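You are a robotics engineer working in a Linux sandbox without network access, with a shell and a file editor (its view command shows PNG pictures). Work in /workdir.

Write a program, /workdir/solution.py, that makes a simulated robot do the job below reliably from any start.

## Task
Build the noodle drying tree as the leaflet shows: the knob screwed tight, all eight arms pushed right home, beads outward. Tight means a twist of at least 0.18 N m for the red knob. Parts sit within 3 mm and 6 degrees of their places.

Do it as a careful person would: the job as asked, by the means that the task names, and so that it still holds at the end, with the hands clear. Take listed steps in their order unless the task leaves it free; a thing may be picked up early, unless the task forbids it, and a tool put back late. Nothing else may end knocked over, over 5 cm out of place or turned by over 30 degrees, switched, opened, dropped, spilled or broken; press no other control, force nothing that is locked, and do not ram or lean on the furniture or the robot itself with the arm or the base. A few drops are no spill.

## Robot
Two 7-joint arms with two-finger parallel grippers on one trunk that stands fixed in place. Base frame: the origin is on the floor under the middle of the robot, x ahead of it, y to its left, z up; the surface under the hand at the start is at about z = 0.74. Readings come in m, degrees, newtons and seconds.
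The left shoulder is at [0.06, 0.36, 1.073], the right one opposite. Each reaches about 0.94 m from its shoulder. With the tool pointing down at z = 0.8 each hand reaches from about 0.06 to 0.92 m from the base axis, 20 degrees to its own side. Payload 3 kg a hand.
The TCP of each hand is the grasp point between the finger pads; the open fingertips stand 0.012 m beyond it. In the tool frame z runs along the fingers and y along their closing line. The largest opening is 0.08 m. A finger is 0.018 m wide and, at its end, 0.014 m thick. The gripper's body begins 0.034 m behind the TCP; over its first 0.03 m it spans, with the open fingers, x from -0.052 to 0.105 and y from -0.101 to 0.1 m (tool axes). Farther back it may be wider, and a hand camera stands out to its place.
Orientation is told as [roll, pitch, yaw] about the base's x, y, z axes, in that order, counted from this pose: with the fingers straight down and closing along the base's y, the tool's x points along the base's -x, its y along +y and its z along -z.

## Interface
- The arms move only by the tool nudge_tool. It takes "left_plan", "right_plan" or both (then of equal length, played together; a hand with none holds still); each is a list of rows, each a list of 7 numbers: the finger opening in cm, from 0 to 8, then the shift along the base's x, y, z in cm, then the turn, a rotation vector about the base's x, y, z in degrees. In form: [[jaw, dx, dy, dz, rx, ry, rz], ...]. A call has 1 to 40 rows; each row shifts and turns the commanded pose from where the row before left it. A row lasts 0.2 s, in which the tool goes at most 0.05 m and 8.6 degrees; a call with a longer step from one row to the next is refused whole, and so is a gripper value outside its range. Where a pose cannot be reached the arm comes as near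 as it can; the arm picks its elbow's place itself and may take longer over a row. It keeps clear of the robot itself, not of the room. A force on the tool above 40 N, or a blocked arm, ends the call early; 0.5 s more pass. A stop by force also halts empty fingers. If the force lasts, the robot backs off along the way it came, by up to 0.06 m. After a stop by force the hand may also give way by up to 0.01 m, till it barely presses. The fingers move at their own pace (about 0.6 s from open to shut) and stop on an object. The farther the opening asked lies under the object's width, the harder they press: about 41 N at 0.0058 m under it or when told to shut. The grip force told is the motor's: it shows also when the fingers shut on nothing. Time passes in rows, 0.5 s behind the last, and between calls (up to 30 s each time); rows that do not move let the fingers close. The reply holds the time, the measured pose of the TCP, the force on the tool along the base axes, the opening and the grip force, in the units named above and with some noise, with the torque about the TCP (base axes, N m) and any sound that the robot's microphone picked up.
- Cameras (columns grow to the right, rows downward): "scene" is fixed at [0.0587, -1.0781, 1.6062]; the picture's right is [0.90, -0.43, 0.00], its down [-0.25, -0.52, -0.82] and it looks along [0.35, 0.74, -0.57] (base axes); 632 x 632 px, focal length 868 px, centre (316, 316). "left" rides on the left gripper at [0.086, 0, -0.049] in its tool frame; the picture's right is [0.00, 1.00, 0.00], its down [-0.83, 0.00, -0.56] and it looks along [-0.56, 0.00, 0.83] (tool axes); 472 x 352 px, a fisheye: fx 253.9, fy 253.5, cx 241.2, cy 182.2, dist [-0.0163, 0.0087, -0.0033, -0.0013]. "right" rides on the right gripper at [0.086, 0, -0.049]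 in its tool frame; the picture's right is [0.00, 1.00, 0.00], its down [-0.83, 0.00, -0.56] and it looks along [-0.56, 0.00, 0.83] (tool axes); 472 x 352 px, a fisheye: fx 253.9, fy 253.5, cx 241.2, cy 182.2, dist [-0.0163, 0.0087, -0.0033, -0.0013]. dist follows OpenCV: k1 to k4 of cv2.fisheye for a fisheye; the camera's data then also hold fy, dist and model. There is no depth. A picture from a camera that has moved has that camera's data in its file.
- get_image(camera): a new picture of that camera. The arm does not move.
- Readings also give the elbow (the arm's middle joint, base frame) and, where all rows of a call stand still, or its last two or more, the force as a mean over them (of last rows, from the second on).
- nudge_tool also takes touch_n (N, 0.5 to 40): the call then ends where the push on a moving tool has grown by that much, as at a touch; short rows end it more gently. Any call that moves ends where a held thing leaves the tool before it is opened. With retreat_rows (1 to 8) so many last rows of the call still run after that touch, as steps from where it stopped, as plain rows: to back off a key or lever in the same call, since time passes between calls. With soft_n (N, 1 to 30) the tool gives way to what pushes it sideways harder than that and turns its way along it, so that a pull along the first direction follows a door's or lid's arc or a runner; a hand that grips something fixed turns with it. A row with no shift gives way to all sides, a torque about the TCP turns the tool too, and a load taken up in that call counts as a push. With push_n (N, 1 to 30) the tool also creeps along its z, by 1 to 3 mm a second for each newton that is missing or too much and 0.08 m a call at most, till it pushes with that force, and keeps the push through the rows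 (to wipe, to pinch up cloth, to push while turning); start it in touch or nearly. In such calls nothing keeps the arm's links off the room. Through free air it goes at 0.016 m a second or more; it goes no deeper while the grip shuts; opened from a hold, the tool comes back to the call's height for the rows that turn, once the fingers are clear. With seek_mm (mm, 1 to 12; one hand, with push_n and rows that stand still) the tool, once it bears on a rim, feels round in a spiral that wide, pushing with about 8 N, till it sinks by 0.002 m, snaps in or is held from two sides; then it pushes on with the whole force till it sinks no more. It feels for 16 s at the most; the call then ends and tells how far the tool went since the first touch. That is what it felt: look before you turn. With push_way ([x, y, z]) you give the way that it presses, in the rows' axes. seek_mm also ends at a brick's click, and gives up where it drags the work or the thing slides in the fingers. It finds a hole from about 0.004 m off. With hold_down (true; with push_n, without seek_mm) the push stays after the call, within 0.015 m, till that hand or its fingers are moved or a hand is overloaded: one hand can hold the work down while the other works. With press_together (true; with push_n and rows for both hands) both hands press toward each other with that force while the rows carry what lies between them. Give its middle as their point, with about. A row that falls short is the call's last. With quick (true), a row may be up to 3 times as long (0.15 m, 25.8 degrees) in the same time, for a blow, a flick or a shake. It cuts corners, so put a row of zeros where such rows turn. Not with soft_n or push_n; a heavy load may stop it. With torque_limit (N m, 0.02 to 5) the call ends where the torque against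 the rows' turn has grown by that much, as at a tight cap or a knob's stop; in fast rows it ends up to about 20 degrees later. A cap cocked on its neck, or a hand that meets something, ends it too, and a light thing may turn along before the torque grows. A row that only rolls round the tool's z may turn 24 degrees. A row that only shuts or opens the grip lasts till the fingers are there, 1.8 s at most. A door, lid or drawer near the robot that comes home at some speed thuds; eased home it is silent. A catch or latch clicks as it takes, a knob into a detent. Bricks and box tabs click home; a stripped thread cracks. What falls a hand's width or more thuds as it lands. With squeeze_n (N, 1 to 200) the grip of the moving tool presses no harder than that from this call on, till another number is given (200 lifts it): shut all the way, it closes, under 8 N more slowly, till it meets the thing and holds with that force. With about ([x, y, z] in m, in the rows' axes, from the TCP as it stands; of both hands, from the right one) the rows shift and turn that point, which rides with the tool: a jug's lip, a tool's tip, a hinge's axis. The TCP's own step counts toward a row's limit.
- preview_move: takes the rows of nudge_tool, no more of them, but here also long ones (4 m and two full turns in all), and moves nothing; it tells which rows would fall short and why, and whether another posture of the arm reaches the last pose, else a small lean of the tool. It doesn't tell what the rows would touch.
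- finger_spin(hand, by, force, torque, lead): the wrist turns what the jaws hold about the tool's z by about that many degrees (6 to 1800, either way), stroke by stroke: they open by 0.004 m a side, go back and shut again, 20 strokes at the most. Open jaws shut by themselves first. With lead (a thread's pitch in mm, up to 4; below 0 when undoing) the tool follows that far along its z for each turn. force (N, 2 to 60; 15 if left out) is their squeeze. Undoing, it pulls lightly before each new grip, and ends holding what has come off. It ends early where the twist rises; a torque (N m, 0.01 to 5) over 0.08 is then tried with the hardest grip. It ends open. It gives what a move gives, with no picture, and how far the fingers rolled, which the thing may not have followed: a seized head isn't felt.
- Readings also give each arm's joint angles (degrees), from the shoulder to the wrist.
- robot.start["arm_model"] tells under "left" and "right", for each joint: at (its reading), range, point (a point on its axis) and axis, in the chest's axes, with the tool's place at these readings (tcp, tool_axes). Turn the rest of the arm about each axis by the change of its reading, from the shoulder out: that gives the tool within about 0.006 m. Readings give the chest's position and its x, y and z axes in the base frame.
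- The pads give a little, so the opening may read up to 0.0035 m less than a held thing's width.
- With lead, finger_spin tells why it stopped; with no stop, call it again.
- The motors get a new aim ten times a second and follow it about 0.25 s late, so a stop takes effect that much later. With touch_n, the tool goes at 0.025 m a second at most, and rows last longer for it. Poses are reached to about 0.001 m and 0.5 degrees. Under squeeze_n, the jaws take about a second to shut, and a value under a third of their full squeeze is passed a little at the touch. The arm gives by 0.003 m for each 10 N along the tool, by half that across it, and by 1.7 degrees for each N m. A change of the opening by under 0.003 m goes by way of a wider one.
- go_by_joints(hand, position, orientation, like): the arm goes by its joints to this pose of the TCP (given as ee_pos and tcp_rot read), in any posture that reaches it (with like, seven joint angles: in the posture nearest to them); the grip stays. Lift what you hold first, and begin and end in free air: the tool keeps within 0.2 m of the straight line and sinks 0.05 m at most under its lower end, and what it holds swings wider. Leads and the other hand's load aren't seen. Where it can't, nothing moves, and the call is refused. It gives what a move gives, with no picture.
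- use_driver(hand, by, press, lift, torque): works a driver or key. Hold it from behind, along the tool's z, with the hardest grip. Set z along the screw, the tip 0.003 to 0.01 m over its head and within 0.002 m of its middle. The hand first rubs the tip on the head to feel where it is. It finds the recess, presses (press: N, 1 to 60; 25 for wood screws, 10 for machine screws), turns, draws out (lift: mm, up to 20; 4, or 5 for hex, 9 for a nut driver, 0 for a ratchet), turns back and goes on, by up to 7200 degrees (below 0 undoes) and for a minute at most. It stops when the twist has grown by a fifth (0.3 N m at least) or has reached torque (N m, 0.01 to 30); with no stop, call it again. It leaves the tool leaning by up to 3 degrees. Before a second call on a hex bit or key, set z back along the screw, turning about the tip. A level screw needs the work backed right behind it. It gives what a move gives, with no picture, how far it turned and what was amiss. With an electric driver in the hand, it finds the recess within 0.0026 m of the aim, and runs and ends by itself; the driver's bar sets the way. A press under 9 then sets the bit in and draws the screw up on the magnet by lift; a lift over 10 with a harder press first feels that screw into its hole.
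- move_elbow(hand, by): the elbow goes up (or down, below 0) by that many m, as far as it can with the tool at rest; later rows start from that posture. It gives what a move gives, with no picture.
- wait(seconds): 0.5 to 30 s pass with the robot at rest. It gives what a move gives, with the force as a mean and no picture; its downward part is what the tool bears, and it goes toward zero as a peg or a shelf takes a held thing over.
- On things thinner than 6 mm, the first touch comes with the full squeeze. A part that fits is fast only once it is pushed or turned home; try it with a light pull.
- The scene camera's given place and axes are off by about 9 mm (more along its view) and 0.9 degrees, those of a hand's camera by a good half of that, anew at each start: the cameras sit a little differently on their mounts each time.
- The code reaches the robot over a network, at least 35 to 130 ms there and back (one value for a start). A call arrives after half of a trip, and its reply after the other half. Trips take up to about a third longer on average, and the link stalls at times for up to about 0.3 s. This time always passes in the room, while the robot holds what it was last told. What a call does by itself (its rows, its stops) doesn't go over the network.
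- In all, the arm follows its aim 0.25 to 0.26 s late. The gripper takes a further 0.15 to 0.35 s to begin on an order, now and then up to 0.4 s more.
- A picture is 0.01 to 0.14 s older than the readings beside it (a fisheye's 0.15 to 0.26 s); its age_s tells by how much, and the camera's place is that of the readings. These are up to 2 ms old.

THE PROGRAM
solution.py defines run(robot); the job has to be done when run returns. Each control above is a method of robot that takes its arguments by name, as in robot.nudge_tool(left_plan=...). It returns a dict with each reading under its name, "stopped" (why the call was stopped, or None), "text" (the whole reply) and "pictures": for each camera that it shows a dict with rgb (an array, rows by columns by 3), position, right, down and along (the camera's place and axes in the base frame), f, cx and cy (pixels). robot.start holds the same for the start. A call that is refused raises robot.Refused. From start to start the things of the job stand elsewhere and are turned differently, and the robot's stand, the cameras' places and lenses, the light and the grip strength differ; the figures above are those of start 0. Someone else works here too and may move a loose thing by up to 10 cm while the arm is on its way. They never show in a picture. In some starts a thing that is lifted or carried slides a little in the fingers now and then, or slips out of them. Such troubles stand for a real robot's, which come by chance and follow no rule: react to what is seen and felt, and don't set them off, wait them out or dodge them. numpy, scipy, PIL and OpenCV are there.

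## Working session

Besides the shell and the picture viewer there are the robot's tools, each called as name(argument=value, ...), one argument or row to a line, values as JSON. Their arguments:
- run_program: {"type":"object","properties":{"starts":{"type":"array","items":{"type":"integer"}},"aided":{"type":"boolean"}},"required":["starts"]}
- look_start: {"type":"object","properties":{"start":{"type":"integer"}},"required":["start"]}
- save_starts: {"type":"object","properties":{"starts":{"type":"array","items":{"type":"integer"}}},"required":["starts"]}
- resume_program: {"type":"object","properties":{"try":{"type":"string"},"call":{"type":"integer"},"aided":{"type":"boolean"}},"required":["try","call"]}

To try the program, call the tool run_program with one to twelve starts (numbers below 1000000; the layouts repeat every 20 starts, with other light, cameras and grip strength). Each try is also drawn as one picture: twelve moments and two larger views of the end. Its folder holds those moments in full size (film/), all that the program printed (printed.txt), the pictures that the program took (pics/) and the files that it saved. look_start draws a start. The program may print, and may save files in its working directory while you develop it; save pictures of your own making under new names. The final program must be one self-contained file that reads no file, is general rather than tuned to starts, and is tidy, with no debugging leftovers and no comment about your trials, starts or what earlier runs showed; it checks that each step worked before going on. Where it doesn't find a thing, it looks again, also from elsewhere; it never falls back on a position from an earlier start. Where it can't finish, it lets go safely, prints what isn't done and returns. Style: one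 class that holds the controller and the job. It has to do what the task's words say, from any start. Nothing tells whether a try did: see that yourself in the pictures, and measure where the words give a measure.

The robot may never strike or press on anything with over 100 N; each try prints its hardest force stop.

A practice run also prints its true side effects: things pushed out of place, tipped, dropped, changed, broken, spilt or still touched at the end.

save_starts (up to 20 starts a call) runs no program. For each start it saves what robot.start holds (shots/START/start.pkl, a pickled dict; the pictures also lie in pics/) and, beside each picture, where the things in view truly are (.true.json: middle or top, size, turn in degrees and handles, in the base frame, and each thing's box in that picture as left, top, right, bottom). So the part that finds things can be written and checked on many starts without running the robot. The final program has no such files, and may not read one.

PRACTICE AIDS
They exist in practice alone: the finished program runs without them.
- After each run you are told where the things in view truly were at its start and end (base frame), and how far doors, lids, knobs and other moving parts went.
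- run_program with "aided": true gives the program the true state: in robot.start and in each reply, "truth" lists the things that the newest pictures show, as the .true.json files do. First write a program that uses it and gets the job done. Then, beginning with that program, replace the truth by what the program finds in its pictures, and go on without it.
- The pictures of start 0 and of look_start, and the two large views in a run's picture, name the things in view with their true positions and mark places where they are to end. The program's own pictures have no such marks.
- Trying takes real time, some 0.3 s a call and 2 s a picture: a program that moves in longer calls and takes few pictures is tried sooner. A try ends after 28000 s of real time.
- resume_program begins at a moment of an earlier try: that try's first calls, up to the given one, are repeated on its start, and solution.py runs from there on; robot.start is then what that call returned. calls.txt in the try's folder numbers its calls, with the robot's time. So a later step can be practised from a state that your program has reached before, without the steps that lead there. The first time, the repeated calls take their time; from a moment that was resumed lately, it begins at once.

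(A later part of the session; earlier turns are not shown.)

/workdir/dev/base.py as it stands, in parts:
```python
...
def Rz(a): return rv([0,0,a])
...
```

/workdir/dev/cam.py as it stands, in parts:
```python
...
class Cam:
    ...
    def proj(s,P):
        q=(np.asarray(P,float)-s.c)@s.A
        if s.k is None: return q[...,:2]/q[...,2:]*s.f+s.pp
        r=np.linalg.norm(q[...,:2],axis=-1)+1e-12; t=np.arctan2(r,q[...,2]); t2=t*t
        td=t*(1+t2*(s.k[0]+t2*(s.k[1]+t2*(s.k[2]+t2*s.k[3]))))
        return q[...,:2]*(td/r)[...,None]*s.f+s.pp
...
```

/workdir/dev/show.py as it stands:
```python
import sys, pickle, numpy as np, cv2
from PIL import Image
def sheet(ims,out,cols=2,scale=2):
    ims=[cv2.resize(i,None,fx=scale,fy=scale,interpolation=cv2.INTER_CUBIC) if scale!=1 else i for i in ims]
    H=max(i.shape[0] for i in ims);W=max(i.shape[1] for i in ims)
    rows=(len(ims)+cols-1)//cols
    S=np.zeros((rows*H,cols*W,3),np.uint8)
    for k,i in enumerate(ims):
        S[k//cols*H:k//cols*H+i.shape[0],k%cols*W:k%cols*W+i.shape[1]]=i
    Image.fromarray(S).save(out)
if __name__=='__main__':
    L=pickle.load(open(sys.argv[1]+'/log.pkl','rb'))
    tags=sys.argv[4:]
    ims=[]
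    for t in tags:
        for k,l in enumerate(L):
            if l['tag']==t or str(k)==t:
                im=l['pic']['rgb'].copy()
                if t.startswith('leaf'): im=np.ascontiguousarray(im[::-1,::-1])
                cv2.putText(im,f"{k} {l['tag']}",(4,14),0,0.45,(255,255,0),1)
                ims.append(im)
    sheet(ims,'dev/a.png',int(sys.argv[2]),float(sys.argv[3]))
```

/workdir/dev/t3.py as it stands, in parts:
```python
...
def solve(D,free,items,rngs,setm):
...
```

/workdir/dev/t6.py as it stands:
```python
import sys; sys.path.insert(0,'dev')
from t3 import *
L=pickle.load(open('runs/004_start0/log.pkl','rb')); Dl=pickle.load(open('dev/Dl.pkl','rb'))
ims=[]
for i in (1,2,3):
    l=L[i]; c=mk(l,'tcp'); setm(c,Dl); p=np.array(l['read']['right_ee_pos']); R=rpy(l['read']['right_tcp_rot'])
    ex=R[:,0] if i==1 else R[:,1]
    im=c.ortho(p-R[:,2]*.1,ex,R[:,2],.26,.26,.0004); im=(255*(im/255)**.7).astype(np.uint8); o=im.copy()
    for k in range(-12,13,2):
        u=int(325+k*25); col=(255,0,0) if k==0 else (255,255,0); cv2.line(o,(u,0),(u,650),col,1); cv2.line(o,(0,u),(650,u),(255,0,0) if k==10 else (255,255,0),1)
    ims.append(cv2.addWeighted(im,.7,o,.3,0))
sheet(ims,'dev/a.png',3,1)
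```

View /workdir/dev/a.png

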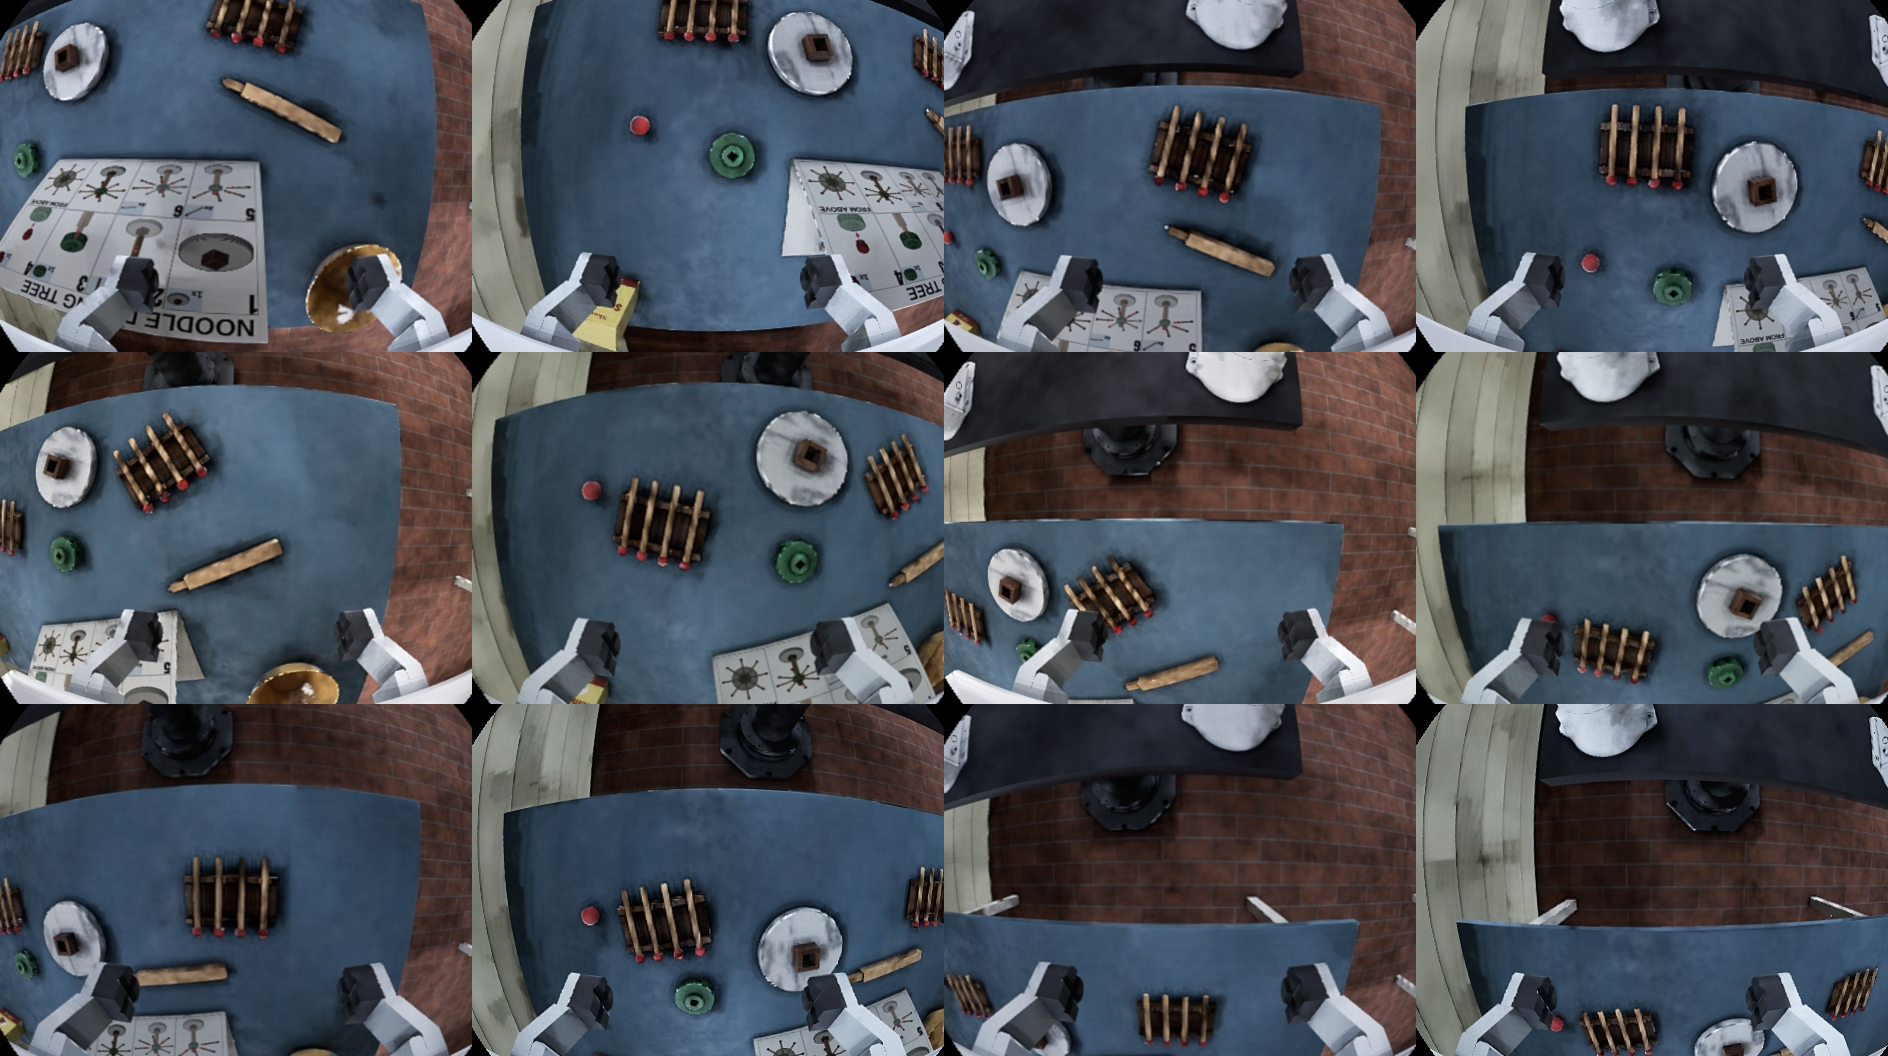

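```bash
cd /workdir && cat > src/a_geom.py <<'EOF'
"""Builds the noodle drying tree: post into the foot, hub, knob, then the eight arms.

Lengths are in metres and angles in degrees. A pose is a 4 x 4 matrix. Every part has its own
frame with z along its axis and the origin at the end that goes in first.
"""
import itertools
from types import SimpleNamespace

import cv2
import numpy as np
from scipy import ndimage
from scipy.spatial.transform import Rotation

HANDS = ("left", "right")
UP = np.array([0.0, 0.0, 1.0])
inv = np.linalg.inv
norm = np.linalg.norm


# ---------------------------------------------------------------- poses

def unit(v):
    return v / np.maximum(norm(v, axis=-1, keepdims=True), 1e-12)


def move(*offset):
    pose = np.eye(4)
    pose[:3, 3] = np.ravel(offset)
    return pose


def turn(*vector):
    pose = np.eye(4)
    pose[:3, :3] = Rotation.from_rotvec(np.ravel(vector), degrees=True).as_matrix()
    return pose


def yawed(angle):
    return turn(0, 0, angle)


def rotvec(poses):
    return Rotation.from_matrix(poses[..., :3, :3]).as_rotvec(degrees=True)


def apply(pose, points):
    return np.asarray(points) @ np.swapaxes(pose[..., :3, :3], -1, -2) + (
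        pose[..., None, :3, 3] if pose.ndim > 2 else pose[:3, 3])


def heading(vector):
    return np.degrees(np.arctan2(vector[1], vector[0]))


def wrap(angle, period=360):
    return (angle + period / 2) % period - period / 2


def between(start, end, shares, way_round=0):
    """Poses on the way from start to end; way_round adds whole turns about the vertical."""
    change = Rotation.from_matrix(end[:3, :3] @ start[:3, :3].T)
    quat = change.as_quat()
    twist = wrap(2 * np.degrees(np.arctan2(quat[2], quat[3])))
    tilt = (Rotation.from_euler("z", -twist, degrees=True) * change).as_rotvec()
    shares = np.asarray(shares, float)[:, None]
    turns = (Rotation.from_rotvec(shares * UP * (twist + 360 * way_round), degrees=True)
             * Rotation.from_rotvec(shares * tilt))
    poses = np.tile(np.eye(4), (len(shares), 1, 1))
    poses[:, :3, :3] = turns.as_matrix() @ start[:3, :3]
    poses[:, :3, 3] = start[:3, 3] + shares * (end[:3, 3] - start[:3, 3])
    return poses


DOWN = turn(0, 180, 0)
LYING = turn(0, 90, 0)


# ---------------------------------------------------------------- the robot's arms and hands

EASY_POSTURE = np.array([0.0, 15, 0, 120, 0, 50, 0])
CAMERA_MOUNT = move(0.086, 0, -0.049) @ turn(0, -34.17, 0) @ yawed(90)
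PALM_BOXES = np.array([
    [[-0.030, -0.103, -0.105], [0.030, 0.103, -0.034]],
    [[-0.052, -0.040, -0.085], [0.000, 0.040, -0.043]],
    [[0.000, -0.022, -0.095], [0.112, 0.022, -0.049]],
    [[-0.045, -0.045, -0.200], [0.045, 0.045, -0.100]],
])


def finger_boxes(opening):
    half = opening / 2
    one = np.array([[[-0.009, half, -0.020], [0.009, half + 0.014, 0.012]],
                    [[-0.011, half, -0.036], [0.011, half + 0.026, -0.020]]])
    return np.concatenate([one, np.sort(one * [1, -1, 1], axis=1)])


def arm_from_model(model, chest):
    tool = move(model["tcp"])
    tool[:3, :3] = Rotation.from_matrix(np.array(model["tool_axes"]).T).as_matrix()
    axes = unit(np.array(model["axis"]) @ chest[:3, :3].T)
    low, high = np.array(model["range"]).T
    return SimpleNamespace(at=np.array(model["at"]), low=low, high=high, axes=axes,
                           points=apply(chest, model["point"]), tool=chest @ tool,
                           cross=np.cross(np.eye(3), axes[:, None]))


def forward(arm, joints):
    """Tool poses and the joints' points and axes for a batch of joint angles."""
    angles = np.radians(joints - arm.at)[..., None, None]
    turns = np.eye(3) + np.sin(angles) * arm.cross + (1 - np.cos(angles)) * (arm.cross @ arm.cross)
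    steps = np.tile(np.eye(4), (len(joints), 7, 1, 1))
    steps[..., :3, :3] = turns
    steps[..., :3, 3] = arm.points - np.einsum("njab,jb->nja", turns, arm.points)
    for j in range(1, 7):
        steps[:, j] = steps[:, j - 1] @ steps[:, j]
    points = np.einsum("njab,jb->nja", steps[..., :3, :3], arm.points) + steps[..., :3, 3]
    return steps[:, 6] @ arm.tool, points, np.einsum("njab,jb->nja", steps[..., :3, :3], arm.axes)


def inverse(arm, goals, joints, rounds, relax=0.0, free_roll=False):
    """Damped least squares from the given joints; returns the joints and what is still missing."""
    low, high = arm.low.copy(), arm.high.copy()
    if free_roll:
        low[6], high[6] = -np.inf, np.inf
    for round_no in range(rounds + 1):
        tools, points, axes = forward(arm, joints)
        error = np.c_[goals[:, :3, 3] - tools[:, :3, 3],
                      0.2 * np.radians(rotvec(goals @ np.swapaxes(tools, 1, 2) * (np.arange(4) < 3)
                                              if False else
                                              goals[:, :3, :3] @ np.swapaxes(tools[:, :3, :3], 1, 2)))]
        miss = norm(error, axis=1)
        if round_no == rounds:
            break
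        error *= np.minimum(1, 0.1 / np.maximum(miss, 1e-9))[:, None]
        jacobian = np.concatenate([np.cross(axes, tools[:, None, :3, 3] - points), 0.2 * axes], 2)
        pull = np.radians(EASY_POSTURE - joints) * [0.3, 0, 1, 0, 0.3, 0, 0] * relax * (round_no < rounds - 4)
        error -= np.einsum("nja,nj->na", jacobian, pull)
        gram = np.swapaxes(jacobian, 1, 2) @ jacobian + 2e-4 * np.eye(6)
        step = pull + (jacobian @ np.linalg.solve(gram, error[..., None]))[..., 0]
        joints = np.clip(joints + np.degrees(np.clip(step, -0.5, 0.5)), low, high)
    if free_roll:
        middle = (arm.low[6] + arm.high[6]) / 2
        joints[:, 6] = middle + wrap(joints[:, 6] - middle)
    return joints, miss


def posture_for(arm, goals):
    """The relaxed, elbow-up joint angles for each goal, and by how much they miss it."""
    offset = goals[:, :3, 3] - arm.points[0]
    bearing = np.degrees(np.arctan2(offset[:, 1], offset[:, 0]))
    seed = np.tile(EASY_POSTURE, (len(goals), 1))
    zero = forward(arm, EASY_POSTURE[None])[0][0, :3, 3] - arm.points[0]
    seed[:, 0] = wrap(bearing - heading(zero)) * arm.axes[0, 2]
    tools, _, axes = forward(arm, seed)
    change = Rotation.from_matrix(goals[:, :3, :3] @ np.swapaxes(tools[:, :3, :3], 1, 2)).as_quat()
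    seed[:, 6] = 2 * np.degrees(np.arctan2((change[:, :3] * axes[:, 6]).sum(1), change[:, 3]))
    return inverse(arm, goals, seed, 22, relax=0.4, free_roll=True)


def strain(arm, joints, miss):
    """Cost of postures: out of reach, near a joint's end, or nearly stretched."""
    room = np.minimum(joints - arm.low, arm.high - joints)
    tight = np.maximum(0, 1 - room / [20, 15, 20, 8, 20, 15, 20])
    stretched = np.maximum(0, (70 - joints[:, 3]) / 28)
    return 6 * (tight ** 2).sum(1) + 3 * stretched ** 3 + 4000 * np.maximum(0, miss - 0.0015)


def link_balls(arm, joints):
    """Balls (centres, radii) that cover the wrist and the forearm."""
    tools, points, axes = forward(arm, joints)
    wrist, elbow = points[:, 5], points[:, 3]
    flange = tools[:, :3, 3] - 0.21 * tools[:, :3, 2]
    centres = [flange, flange - 0.035 * tools[:, :3, 2], wrist + 0.04 * axes[:, 5], wrist - 0.04 * axes[:, 5]]
    centres += [wrist + share * (elbow - wrist) for share in (0.2, 0.4, 0.65)]
    return np.stack(centres, 1), np.array([0.055, 0.055, 0.06, 0.06, 0.085, 0.08, 0.07])


def box_gaps(tools, boxes, balls):
    """Distance from each ball to the nearest of the boxes, for each tool pose."""
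    local = ((balls[:, :3] - tools[:, None, :3, 3]) @ tools[:, :3, :3]).astype(np.float32)
    nearest = np.full(local.shape[:2], np.inf, np.float32)
    for low, high in boxes.astype(np.float32):
        outside = np.maximum(np.abs(local - (low + high) / 2) - (high - low) / 2, 0)
        nearest = np.minimum(nearest, np.einsum("nmk,nmk->nm", outside, outside))
    return np.sqrt(nearest) - balls[:, 3]


def ball_gaps(centres, radii, balls):
    """Distance from each ball to the nearest of a moving set of balls, for each place of the set."""
    squares = ((centres ** 2).sum(2)[..., None] + (balls[:, :3] ** 2).sum(1) - 2 * centres @ balls[:, :3].T)
    return (np.sqrt(np.maximum(squares, 0)) - radii[:, None]).min(1) - balls[:, 3]


def lowest(tools, boxes):
    middle, half = boxes.mean(1), (boxes[:, 1] - boxes[:, 0]) / 2
    return (tools[:, 2, 3, None] + tools[:, 2, :3] @ middle.T - np.abs(tools[:, 2, :3]) @ half.T).min(1)


def squeeze(gap, wanted):
    """Cost of a gap that is smaller than wanted; steep once the things would touch."""
    short = np.maximum(0, 1 - gap / wanted)
    return 4 * short ** 2 + np.where(gap <= 0, 30 - 2000 * gap, 0)
EOF
python3 - <<'EOF'
import re
p='/workdir/src/a_geom.py'; s=open(p).read()
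a=s.index("        error = np.c_[goals[:, :3, 3]"); b=s.index("        miss = norm(error")
s=s[:a]+"""        change = goals[:, :3, :3] @ np.swapaxes(tools[:, :3, :3], 1, 2)
        error = np.c_[goals[:, :3, 3] - tools[:, :3, 3], 0.2 * np.radians(rotvec(change))]
"""+s[b:]
open(p,'w').write(s)
EOF
cat > dev/k1.py <<'EOF'
import sys,pickle,time; sys.path.insert(0,'src')
from a_geom import *
np.set_printoptions(linewidth=200,suppress=True,precision=1)
s=pickle.load(open('shots/0/start.pkl','rb'))
arms={h:arm_from_model(s['arm_model'][h],move(s['chest position'])) for h in HANDS}
print(CAMERA_MOUNT.round(3).tolist())
def pose(r,h):
    M=move(r[h+'_ee_pos']); M[:3,:3]=Rotation.from_euler('xyz',r[h+'_tcp_rot'],degrees=True).as_matrix(); return M@DOWN
L=pickle.load(open('runs/003_start0/log.pkl','rb'))
prev={h:(pose(s,h),np.array(s[h+'_joint angles'])) for h in HANDS}
for l in L[:14]:
    h=l['cam']
    if h=='scene': continue
    M=pose(l['read'],h); q=np.array(l['read'][h+'_joint angles'])
    A,qq=prev[h]; qq=qq[None]
    for G in between(A,M,np.linspace(0,1,15)[1:]): qq,m=inverse(arms[h],G[None],qq,2)
    qp,mp=posture_for(arms[h],M[None])
    print(q,qq[0]-q,qp[0],(mp*1000).round(1),(forward(arms[h],q[None])[0][0,:3,3]-M[:3,3])*1000)
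    prev[h]=(M,q)
t=time.time(); posture_for(arms[h],np.tile(M,(1000,1,1))); print(time.time()-t)
EOF
python3 dev/k1.py
```

```text
[[0.0, -0.827, -0.562, 0.086], [1.0, 0.0, 0.0, 0.0], [0.0, -0.562, 0.827, -0.049], [0.0, 0.0, 0.0, 1.0]]
[ -2.9  14.4  -1.1 143.2   0.7  22.3  -5.1] [ 0.  -0.  -0.1  0.1  0.1  0.  -0.1] [ -3.2  14.4  -0.9 143.3   0.6  22.3  -5.1] [0.] [0.8 0.2 0.4]
[  7.4  14.6 -11.2 144.    7.8  21.7  49.4] [ 0.  -0.  -0.1 -0.  -0.1 -0.1  0.1] [ -3.9  14.3  -1.1 144.1   0.8  21.4  54.5] [0.] [-0.3  0.3 -0.2]
[-12.9  14.1   8.5 144.1  -6.4  21.9 -58.6] [-0.   0.  -0.  -0.   0.   0.  -0.2] [ -2.6  13.9  -0.9 144.1  -0.3  21.8 -63.2] [0.] [-0.2  0.2 -0.1]
[ -24.7   14.    19.2  145.3  -11.6   22.1 -115.3] [ 0.  -0.  -0.1  0.  -0.   0.   0. ] [  -2.7   13.1   -0.7  145.5    1.    21.7 -124.3] [0.] [ 0.2  0.4 -0.1]
[ -36.4   15.2   28.9  145.4  -19.8   22.3 -170.1] [ 0.2  0.  -0.2  0.   0.1 -0.1 -0.1] [  -3.2   13.    -1.   146.1    0.4   20.8 -184.6] [0.] [0.2 0.1 0.4]
[-21.2  32.6  23.3 114.5 -24.1  66.4  -4.5] [ 27.4  -2.5 -28.7   0.9  15.8  -3.7 -11.2] [  2.1  30.   -1.1 115.3 -10.7  63.  -14. ] [0.] [0.3 0.5 0.1]
[ 15.8  16.8 -28.4 159.9 -32.6 -23.   23.4] [-16.3  -2.1  19.5   1.6  16.1   1.4 -15.2] [ -8.4  14.5   0.7 161.9  -8.9 -21.3   1.4] [0.] [ 0.3  0.6 -0.1]
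[-31.7  31.5  24.1 123.4 -31.3  20.1  17.1] [-1.2  0.3  1.1 -0.1 -1.4  0.4  0.9] [ -4.6  28.3  -0.2 125.    2.9  16.8  -7.2] [0.] [ 0.1  0.2 -0.1]
[-57.6  46.7  51.6 115.9 -40.2  41.1 -73. ] [ 0.4 -0.5 -0.5  0.1  0.8 -0.3 -0.5] [  -7.9   29.9    1.9  117.9   16.2   34.3 -110. ] [0.] [ 0.2  0.6 -0. ]
[-11.8  37.   46.5 112.1 -26.4  53.3  48.7] [ 4.3 -2.5 -4.8  0.4  4.6 -1.3 -2.9] [ 24.7  26.6   7.4 113.2   2.5  49.2  29.7] [0.] [ 0.9 -0.5  0.1]
[-11.7  40.5  52.3 110.1 -40.9  60.8   2. ] [-0.5  0.4  0.6  0.  -0.5  0.2  0.3] [ 29.3  26.6   6.7 112.5  -8.9  50.8 -18.1] [0.] [ 0.3 -0.2  0.2]
[-18.7  40.7  59.8 118.2 -57.   56.3 -45.3] [ 0.1 -0.1 -0.2  0.   0.2 -0.2 -0.2] [ 31.3  22.1   5.8 121.8 -19.3  39.  -68. ] [0.] [-0.3  0.4  0.3]
[-106.1   12.3  115.4  169.5  -59.2   24.3  -49.9] [ 11.2   7.8 -13.4  -1.3  -9.    7.2   5.7] [  9.   -6.9   6.3 172.4 -35.8  15.5 -65.8] [0.] [ 0.  -0.   0.1]
[-101.2    5.6  114.8  164.2  -14.7   28.7    1.5] [ 0.1  0.  -0.1  0.   0.1 -0.  -0.1] [ 13.   -2.6   3.8 164.6  -2.7  27.9  -6.9] [0.] [0.3 0.1 0.2]
0.3047447204589844
```

```bash
cd /workdir && cat > dev/lay.py <<'EOF'
import json,glob,pickle,numpy as np
LAY={}
for i in range(20):
    T=[]
    for f in glob.glob(f'shots/{i}/**/*.true.json',recursive=True): T+=json.load(open(f))
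    for f in glob.glob(f'runs/014_start{i}/log.pkl'):
        for l in pickle.load(open(f,'rb')): T+=l['truth']
    D={}
    for x in T:
        k=D.setdefault(x['name'],[])
        if not any(np.linalg.norm(np.subtract(x['centre'],y['centre']))<.01 for y in k): k.append(x)
    LAY[i]=D
pickle.dump(LAY,open('dev/lay.pkl','wb'))
for i,D in LAY.items(): print(i,{k[:8]:len(v) for k,v in D.items() if len(v)!={'drying arm':8,'notched rest':2}.get(k,1)},[k for k in ('marble foot','square post','green hub','red knob','leaflet','drying arm') if k not in D],end='; ')
EOF
python3 dev/lay.py; cat > dev/k2.py <<'EOF'
import sys,pickle,time; sys.path.insert(0,'src')
from a_geom import *
np.set_printoptions(linewidth=200,suppress=True,precision=1)
LAY=pickle.load(open('dev/lay.pkl','rb'))
s=pickle.load(open('shots/0/start.pkl','rb'))
arms={h:arm_from_model(s['arm_model'][h],move(s['chest position'])) for h in HANDS}
def G(p,B): return move(0,0,.082)@inv(LYING)@turn(0,p,0)@yawed(180*B)@DOWN@move(0,0,-.004)
def rod(M): return np.c_[apply(M,np.outer(np.r_[np.arange(.03,.125,.008),.130],UP)),[.006]*12+[.01]]
def tree(c): 
    a=np.radians(np.arange(0,360,20)); ring=np.c_[np.cos(a),np.sin(a),0*a]
    return np.r_[np.c_[c+ring*.028+UP*.003,[.013]*18],np.c_[c+np.outer([.02,.032,.043],UP),[.02,.02,.019]],np.c_[c-np.outer(np.arange(.02,.2,.02),UP),[.018]*9]]
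def cost(h,Ms,balls):
    q,m=posture_for(arms[h],Ms); c=strain(arms[h],q,m)
    c+=squeeze(box_gaps(Ms,PALM_BOXES,balls).min(1),.018)+squeeze(box_gaps(Ms,finger_boxes(.022),balls).min(1),.01)
    cen,r=link_balls(arms[h],q); c+=squeeze(ball_gaps(cen,r,balls).min(1),.025)
    return c
opts=[(p,0,r) for p in (10,15,20,30,45) for r in range(-90,91,15)]+[(p,1,r) for p in (-45,-35,-25,-15,0,15,30) for r in range(-90,91,15)]
O=np.array(opts)
for i in map(int,sys.argv[1:]):
    f=LAY[i]['marble foot'][0]; c=np.array([*f['centre'][:2],.963]); print('start',i,c*100)
    ths=sorted(wrap(f['yaw']+45*k) for k in range(8))
    H=lambda th:move(c)@yawed(th)@move(.014,0,0)@LYING
    for th in ths:
        out=f'{th:5.0f} '
        for h in HANDS:
            Ms=np.array([H(th)@yawed(r)@move(0,0,d)@G(p,B) for p,B,r in opts for d in (0,.036)])
            for nb in ((-1,1,2,-2,3,-3),()):
                balls=np.concatenate([tree(c)]+[rod(H(th+45*k)) for k in nb])
                k=cost(h,Ms,balls).reshape(-1,2).max(1)+abs(O[:,2])/100
                for B in (0,1):
                    j=np.where(O[:,1]==B,k,1e9).argmin(); out+=f"{'AB'[B]}{min(k[j],99):4.1f}({O[j,0]:3d},{O[j,2]:3d}) " if k[j]<20 else ' '*15
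                out+='| '
        print(out)
EOF
python3 dev/k2.py 10 6 4 3
```

```text
Traceback (most recent call last):
  File "/workdir/dev/lay.py", line 10, in <module>
    k=D.setdefault(x['name'],[])
                   ~^^^^^^^^
TypeError: string indices must be integers, not 'str'
Traceback (most recent call last):
  File "/workdir/dev/k2.py", line 4, in <module>
    LAY=pickle.load(open('dev/lay.pkl','rb'))
                    ~~~~^^^^^^^^^^^^^^^^^^^^
FileNotFoundError: [Errno 2] No such file or directory: 'dev/lay.pkl'
```

```bash
cd /workdir && sed -i "s/T+=json.load(open(f))/d=json.load(open(f)); T+=d if isinstance(d,list) else d['things']/" dev/lay.py && python3 dev/lay.py && echo && python3 dev/k2.py 10 6 4 3
```

```text
0 {} []; 1 {} []; 2 {} []; 3 {} []; 4 {} []; 5 {} []; 6 {} []; 7 {} ['leaflet']; 8 {} []; 9 {} []; 10 {} ['leaflet']; 11 {} []; 12 {} ['leaflet']; 13 {} []; 14 {} []; 15 {} []; 16 {} []; 17 {} []; 18 {'notched ': 1} []; 19 {} []; 
start 10 [75.5 -9.6 96.3]
 -174 A 0.0( 20,  0) B 0.0( 15,  0) | A 0.0( 20,  0) B 0.0( 15,  0) | A 0.0( 20,  0) B 0.0(  0,  0) | A 0.0( 20,  0) B 0.0(  0,  0) | 
 -129 A 0.6( 45, 60) B 3.7(  0, 15) | A 0.3( 15, 30) B 0.3(  0, 30) | A 0.0( 45,  0) B 0.0(  0,  0) | A 0.0( 45,  0) B 0.0(  0,  0) | 
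  -84                               |                B 2.7(-15, 60) | A 0.0( 20,  0) B 0.0(  0,  0) | A 0.0( 20,  0) B 0.0(  0,  0) | 
  -39                               |                               | A 7.7( 10, 15) B 0.9(-15,  0) | A 0.5( 10, 45) B 0.3(  0, 30) | 
    6                               |                               |                               |                B 4.4(-15, 45) | 
   51 A 2.0( 45,-60) B14.4(  0,-15) | A 0.5( 10,-45) B 0.3(  0,-30) |                               |                B 0.9(-15,-30) | 
   96 A 0.0( 45,  0) B 0.0( 15,  0) | A 0.0( 45,  0) B 0.0( 15,  0) | A 0.6( 45,-60) B 1.1(-15,  0) | A 0.2( 15,-15) B 0.5( 15,-45) | 
  141 A 0.0( 20,  0) B 0.0(  0,  0) | A 0.0( 20,  0) B 0.0(  0,  0) | A 0.0( 20,  0) B 0.0(  0,  0) | A 0.0( 20,  0) B 0.0(  0,  0) | 
start 6 [74.   1.4 96.3]
 -174 A 0.0( 20,  0) B 0.0(  0,  0) | A 0.0( 20,  0) B 0.0(  0,  0) | A 0.0( 20,  0) B 0.0(  0,  0) | A 0.0( 20,  0) B 0.0(  0,  0) | 
 -129 A 0.0( 20,  0) B 0.0(  0,  0) | A 0.0( 20,  0) B 0.0(  0,  0) | A 0.0( 45,  0) B 0.0(  0,  0) | A 0.0( 45,  0) B 0.0(  0,  0) | 
  -84                               | A 0.5( 10, 45) B 0.5(  0, 45) | A 0.0( 20,  0) B 0.0(  0,  0) | A 0.0( 20,  0) B 0.0(  0,  0) | 
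  -39                               |                               |                B 4.8(  0, 15) | A 0.5( 10, 45) B 0.3(  0, 30) | 
    6                               |                B 1.4(-15,-30) |                               |                B18.1(-15, 75) | 
   51 A 0.6( 45,-60) B 0.8(-15,  0) | A 0.3( 15,-30) B 0.1(  0,-15) |                               |                               | 
   96 A 0.0( 30,  0) B 0.0(  0,  0) | A 0.0( 30,  0) B 0.0(  0,  0) |                B16.6(  0,-15) | A 0.5( 10,-45) B 0.6(  0,-60) | 
  141 A 0.2( 45,  0) B 0.0(  0,  0) | A 0.1( 15,-15) B 0.0(  0,  0) | A 0.0( 20,  0) B 0.0(  0,  0) | A 0.0( 20,  0) B 0.0(  0,  0) | 
start 4 [ 32.5 -16.1  96.3]
 -165 A 0.0( 20,  0) B 0.0(  0,  0) | A 0.0( 20,  0) B 0.0(  0,  0) |                B13.9(-15,  0) | A 0.6( 10, 60) B 0.5(  0, 45) | 
 -120 A 0.0( 20,  0) B 5.6( 30, 15) | A 0.0( 20,  0) B 0.3(  0, 30) | A 6.1( 45,-60)                | A 0.8( 30,-60) B 0.5(  0,-45) | 
  -75 A 0.2( 15,  0) B 0.0(  0,  0) | A 0.2( 15, 15) B 0.0(  0,  0) | A 0.0( 45,  0) B 0.0( 30,  0) | A 0.0( 45,  0) B 0.0( 30,  0) | 
  -30 A 0.0( 15,  0) B 0.0(  0,  0) | A 0.0( 15,  0) B 0.0(  0,  0) | A 0.0( 20,  0) B 0.0(  0,  0) | A 0.0( 20,  0) B 0.0(  0,  0) | 
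   15 A 0.0( 20,  0) B 0.0(  0,  0) | A 0.0( 20,  0) B 0.0(  0,  0) | A 0.0( 20,  0) B 0.0(  0,  0) | A 0.0( 20,  0) B 0.0(  0,  0) | 
   60 A 0.0( 20,  0) B 0.0(  0,  0) | A 0.0( 20,  0) B 0.0(  0,  0) | A 0.0( 20,  0) B 0.0( 30,  0) | A 0.0( 20,  0) B 0.0( 30,  0) | 
  105 A 0.8( 45, 60) B 0.0(  0,  0) | A 0.1( 15,-15) B 0.0(  0,  0) | A 0.0( 20,  0) B 0.8(-15,  0) | A 0.0( 20,  0) B 0.3( 15,-30) | 
  150 A 0.0( 20,  0) B 0.0(  0,  0) | A 0.0( 20,  0) B 0.0(  0,  0) | A 0.0( 45,  0) B 0.7(-15,  0) | A 0.0( 45,  0) B 0.1(  0, 15) | 
start 3 [57.7  8.  96.3]
 -163 A 0.0( 20,  0) B 0.0(  0,  0) | A 0.0( 20,  0) B 0.0(  0,  0) | A 0.0( 20,  0) B 0.0(  0,  0) | A 0.0( 20,  0) B 0.0(  0,  0) | 
 -118 A 0.0( 20,  0) B 0.6(  0,  0) | A 0.0( 20,  0) B 0.4(  0,-15) | A 0.0( 45,  0) B 0.0(  0,  0) | A 0.0( 45,  0) B 0.0(  0,  0) | 
  -73 A 0.0( 20,  0) B 4.4( 30, 15) | A 0.0( 20,  0) B 0.3(  0, 30) | A 0.0( 20,  0) B 0.0(  0,  0) | A 0.0( 20,  0) B 0.0(  0,  0) | 
  -28 A 0.6( 15,  0) B 0.0(  0,  0) | A 0.5( 10,-30) B 0.0(  0,  0) | A 0.1( 15,  0) B 0.0(  0,  0) | A 0.1( 15,  0) B 0.0(  0,  0) | 
   17 A 0.0( 20,  0) B 0.0(  0,  0) | A 0.0( 20,  0) B 0.0(  0,  0) |                B 0.7(-15,  0) | A 3.0( 10, 60) B 0.4(  0, 30) | 
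   62 A 0.0( 20,  0) B 0.0(  0,  0) | A 0.0( 20,  0) B 0.0(  0,  0) |                B 2.6(-15,  0) | A 6.0( 10,-60) B 0.5(  0,-45) | 
  107 A 0.0( 30,  0) B 0.0(  0,  0) | A 0.0( 30,  0) B 0.0(  0,  0) | A 0.3( 15,  0) B 4.1(-15,  0) | A 0.1( 15,-15) B 0.5(  0,-45) | 
  152 A 0.0( 20,  0) B 0.0(  0,  0) | A 0.0( 20,  0) B 0.0(  0,  0) | A 0.0( 20,  0) B 0.0(  0,  0) | A 0.0( 20,  0) B 0.0(  0,  0) | 
```

```bash
cd /workdir && cat > dev/c1.py <<'EOF'
import sys,pickle; sys.path.insert(0,'dev')
from cam import *
np.set_printoptions(linewidth=200,suppress=True,precision=2)
LAY=pickle.load(open('dev/lay.pkl','rb'))
def col(c,P):
    uv=c.proj(np.array(P)); k=(uv[:,0]>30)&(uv[:,0]<440)&(uv[:,1]>5)&(uv[:,1]<245)
    if k.sum()<len(k)*.7: return None
    u=np.round(uv[k]).astype(int); return np.median(c.rgb[u[:,1],u[:,0]],0)
for i in range(20):
    if i<12: pics=[l['pic'] for l in pickle.load(open(f'runs/014_start{i}/log.pkl','rb'))[:2]]
    else: s=pickle.load(open(f'shots/{i}/start.pkl','rb')); pics=[s['pictures'][h] for h in ('left','right')]
    D=LAY[i]
    for p in pics:
        c=Cam(p); im=p['rgb'].astype(float); out={}
        m=(im[...,2]>im[...,0]*1.25)&(im.sum(2)>90); out['tab']=np.median(im[m],0)
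        a=np.radians(np.arange(0,360,20)); ring=np.c_[np.cos(a),np.sin(a),0*a]
        out['foot']=col(c,[*D['marble foot'][0]['centre'][:2],.763]+ring*.06)
        out['hub']=col(c,[*D['green hub'][0]['centre'][:2],.766]+ring*.022)
        out['knob']=col(c,[*D['red knob'][0]['centre'][:2],.765]+ring*.004)
        x=D['square post'][0]; u=Rz(x['yaw'])[:,0]; out['post']=col(c,np.array(x['centre'])+[0,0,.006]+np.outer(np.linspace(-.06,.1,20),u))
        pad=im[320:345,40:432].reshape(-1,3); out['fing']=np.percentile(pad[pad.min(1)>110],50,axis=0) if (pad.min(1)>110).any() else None
        print(i,' '.join(f"{k}{np.round(v).astype(int)}" for k,v in out.items() if v is not None))
EOF
python3 dev/c1.py
```

```text
0 tab[57 76 98] foot[172 176 188] post[149 122  98] fing[166 171 185]
0 tab[58 76 93] foot[168 168 172] hub[54 80 66] knob[128  48  50] fing[170 171 171]
1 tab[49 64 75] foot[162 162 164] hub[30 54 36] post[136 107  78] fing[148 151 157]
1 tab[57 76 91] foot[166 171 176] hub[39 70 50] knob[144  49  50] fing[165 169 169]
2 tab[ 68  89 115] foot[196 199 213] post[146 116  93] fing[151 153 164]
2 tab[ 60  79 101] foot[173 177 187] hub[40 63 54] knob[147  58  64] fing[189 181 178]
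3 tab[ 57  79 103] foot[162 174 189] hub[52 84 72] post[158 134 108] fing[148 157 169]
3 tab[58 78 99] foot[164 171 182] hub[48 88 66] knob[159  71  78] fing[182 184 182]
4 tab[ 73  97 123] foot[164 170 182] post[173 145 118] fing[180 187 196]
4 tab[ 58  81 107] hub[34 61 52] knob[142  65  74] post[153 134 112] fing[171 180 191]
5 tab[ 60  80 102] foot[180 185 198] post[156 128 102] fing[141 147 162]
5 tab[ 59  80 103] foot[156 162 176] hub[36 62 50] knob[156  56  60] fing[192 192 168]
6 tab[63 77 90] hub[34 54 37] fing[165 157 152]
6 tab[53 71 85] hub[30 58 38] knob[150  60  62] fing[155 156 157]
7 tab[ 72  93 110] foot[187 189 192] hub[52 82 60] post[172 138 103] fing[185 187 189]
7 tab[57 77 93] foot[150 156 162] hub[33 62 44] knob[108  43  46] fing[157 161 162]
8 tab[ 68  88 113] foot[200 207 218] post[178 152 123] fing[142 146 158]
8 tab[ 72  93 116] foot[180 180 190] hub[68 96 84] knob[198  86  92] fing[195 198 168]
9 tab[ 62  82 108] foot[168 172 183] post[159 136 113] fing[158 162 176]
9 tab[ 67  89 117] foot[174 178 194] hub[42 74 61] knob[177  78  87] fing[175 180 190]
10 tab[51 70 91] fing[139 144 152]
10 tab[52 72 93] knob[113  41  45] fing[163 175 189]
11 tab[ 67  86 101] foot[188 186 190] post[158 126  95] fing[167 166 168]
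11 tab[ 71  90 106] foot[192 192 195] hub[64 96 74] fing[189 189 186]
12 tab[ 71  95 121] hub[50 84 68] post[192 161 130] fing[185 188 194]
12 tab[ 67  91 115] foot[180 187 195] hub[47 86 66] knob[152  67  72] post[186 160 128] fing[198 205 210]
13 tab[ 67  86 103] foot[188 188 190] post[156 122  92] fing[153 152 149]
13 tab[ 63  83 101] foot[174 178 184] knob[152  50  52] fing[169 172 176]
14 tab[ 80  98 119] post[196 154 120] fing[213 206 209]
14 tab[ 78  95 117] hub[39 59 48] fing[198 191 194]
15 tab[ 59  83 106] foot[174 184 196] post[134 113  90] fing[138 145 156]
15 tab[50 68 85] foot[154 159 166] hub[38 62 50] knob[114  40  43] fing[155 160 164]
16 tab[ 65  92 124] foot[177 191 210] post[148 133 114] fing[171 185 200]
16 tab[ 74 103 134] hub[ 70 110  98] knob[111  54  64] fing[196 207 219]
17 tab[ 64  87 114] foot[186 192 205] post[156 132 110] fing[183 189 199]
17 tab[ 70  99 130] foot[188 202 219] hub[58 92 83] knob[167  69  78] fing[209 221 234]
18 tab[57 76 95] post[162 132 102] fing[167 167 164]
18 tab[48 67 86] hub[35 62 50] knob[122  47  52] fing[142 150 159]
19 tab[51 69 89] foot[158 164 174] post[161 135 109] fing[152 156 164]
19 tab[56 67 81] foot[156 145 146] hub[46 60 51] knob[154  51  52] fing[150 139 139]
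```

```bash
cd /workdir && python3 -c "
import pickle
for f in ('D','Dl'): print({k:round(float(v)*1000,1) for k,v in pickle.load(open(f'dev/{f}.pkl','rb')).items()})"; grep -n "Prism\|Ball\|Mouth" dev/t5.py dev/t6.py dev/t7.py | cut -c1-260; python3 - <<'EOF'
import pickle,sys
sys.path.insert(0,'dev')
from show import sheet
L=pickle.load(open('runs/003_start0/log.pkl','rb')); A=pickle.load(open('runs/010_start0/log.pkl','rb')); H=pickle.load(open('runs/007_start0/log.pkl','rb')); P=pickle.load(open('runs/005_start0/log.pkl','rb'))
f=lambda L:[l['pic']['rgb'] for l in L if l['cam']!='scene']
print(len(f(A)),len(f(H)),len(f(P)))
sheet([f(L)[10],f(L)[13],f(A)[0],f(A)[1],f(A)[3],f(H)[1],f(H)[2],f(P)[-2]],'dev/a.png',4,1)
EOF
```

```text
{'R': 38.0, 'h': 25.3, 'r': 16.8, 'H': 38.0, 'sq': 7.3, 'fR': 85.0, 'fh': 22.9, 'fc': 0.5, 'so': 21.0, 'sH': 55.0, 'si': 12.5, 'hx': 520.1, 'hy': -393.6, 'ha': 1593.0, 'fx': 530.7, 'fy': -43.2, 'fa': 3045.6, 'z': 740.0, 'm0': 4.2, 'm1': -7.4, 'm2': -1.0, 'm3': -9.3, 'm4': 5.1, 'm5': -8.4, 'ks': 12.0, 'k0': 10.0, 'kr0': 12.6, 'k1': 12.3, 'kR': 16.0, 'k2': 25.6, 'k3': 31.0, 'kr3': 11.8, 'kr4': 5.0, 'kx': 644.3, 'ky': -409.9, 'ar': 5.0, 'bz': 130.4, 'br': 8.8, 'az': 762.5, 'pc': 2.0, 'pl': 185.0, 'tw': 7.0, 'tl': 222.0, 'tc': 2.0, 'pa': -1675.5, 'px': 580.1, 'py': 356.9, 'a0x': 257.5, 'a0y': -258.9, 'a0a': 456.4, 'a1x': 275.1, 'a1y': -294.9, 'a1a': 455.7, 'a2x': 292.1, 'a2y': -329.3, 'a2a': 455.6, 'a3x': 308.2, 'a3y': -361.9, 'a3a': 455.2}
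{'R': 38.0, 'h': 25.3, 'r': 16.8, 'H': 38.0, 'sq': 7.3, 'fR': 85.0, 'fh': 22.9, 'fc': 0.5, 'so': 21.0, 'sH': 55.0, 'si': 12.5, 'hx': 520.1, 'hy': -393.6, 'ha': 1593.0, 'fx': 530.7, 'fy': -43.2, 'fa': 3045.6, 'z': 740.0, 'm0': 2.4, 'm1': -2.0, 'm2': -9.8, 'm3': -5.1, 'm4': 1.5, 'm5': -5.4, 'ks': 12.0, 'k0': 10.0, 'kr0': 12.6, 'k1': 12.3, 'kR': 16.0, 'k2': 25.6, 'k3': 31.0, 'kr3': 11.8, 'kr4': 5.0, 'kx': 644.3, 'ky': -409.9, 'ar': 5.0, 'bz': 130.4, 'br': 8.8, 'az': 762.5, 'pc': 1.8, 'pl': 184.7, 'tw': 7.0, 'tl': 221.7, 'tc': 3.3, 'pa': -1672.2, 'px': 579.5, 'py': 356.1, 'a0x': 257.5, 'a0y': -258.9, 'a0a': 456.4, 'a1x': 275.1, 'a1y': -294.9, 'a1a': 455.7, 'a2x': 292.1, 'a2y': -329.3, 'a2a': 455.6, 'a3x': 308.2, 'a3y': -361.9, 'a3a': 455.2}
dev/t5.py:4:    o=[Prism([(0,d['R']),(d['h'],d['R']),(d['h']+1e-6,d['r']),(d['H'],d['r'])],64,'green'),Mouth([0,0,d['H']],[0,0,1],[1,0,0],d['sq'],4)]
dev/t5.py:6:def knob(d): return [Prism([(0,d['ks']),(d['k0'],d['ks']),(d['k0']+1e-6,d['kr0']),(d['k1'],d['kR']),(d['k2'],d['kR']),(d['k3'],d['kr3']),(.034,d['kr4'])],48,'red')]
dev/t5.py:7:def rod(d): return [Prism([(0,d['ar']-.0015),(.0015,d['ar']),(d['bz'],d['ar'])],48,'wood'),Ball(d['bz'],d['br'],'red')]
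dev/t5.py:8:def post(d): return [Prism([(0,.012-d['pc']),(d['pc'],.012),(d['pl'],.012),(d['pl']+1e-6,d['tw']),(d['tl']-d['tc'],d['tw']),(d['tl'],d['tw']-d['tc'])],4,'wood')]
7 10 4
```

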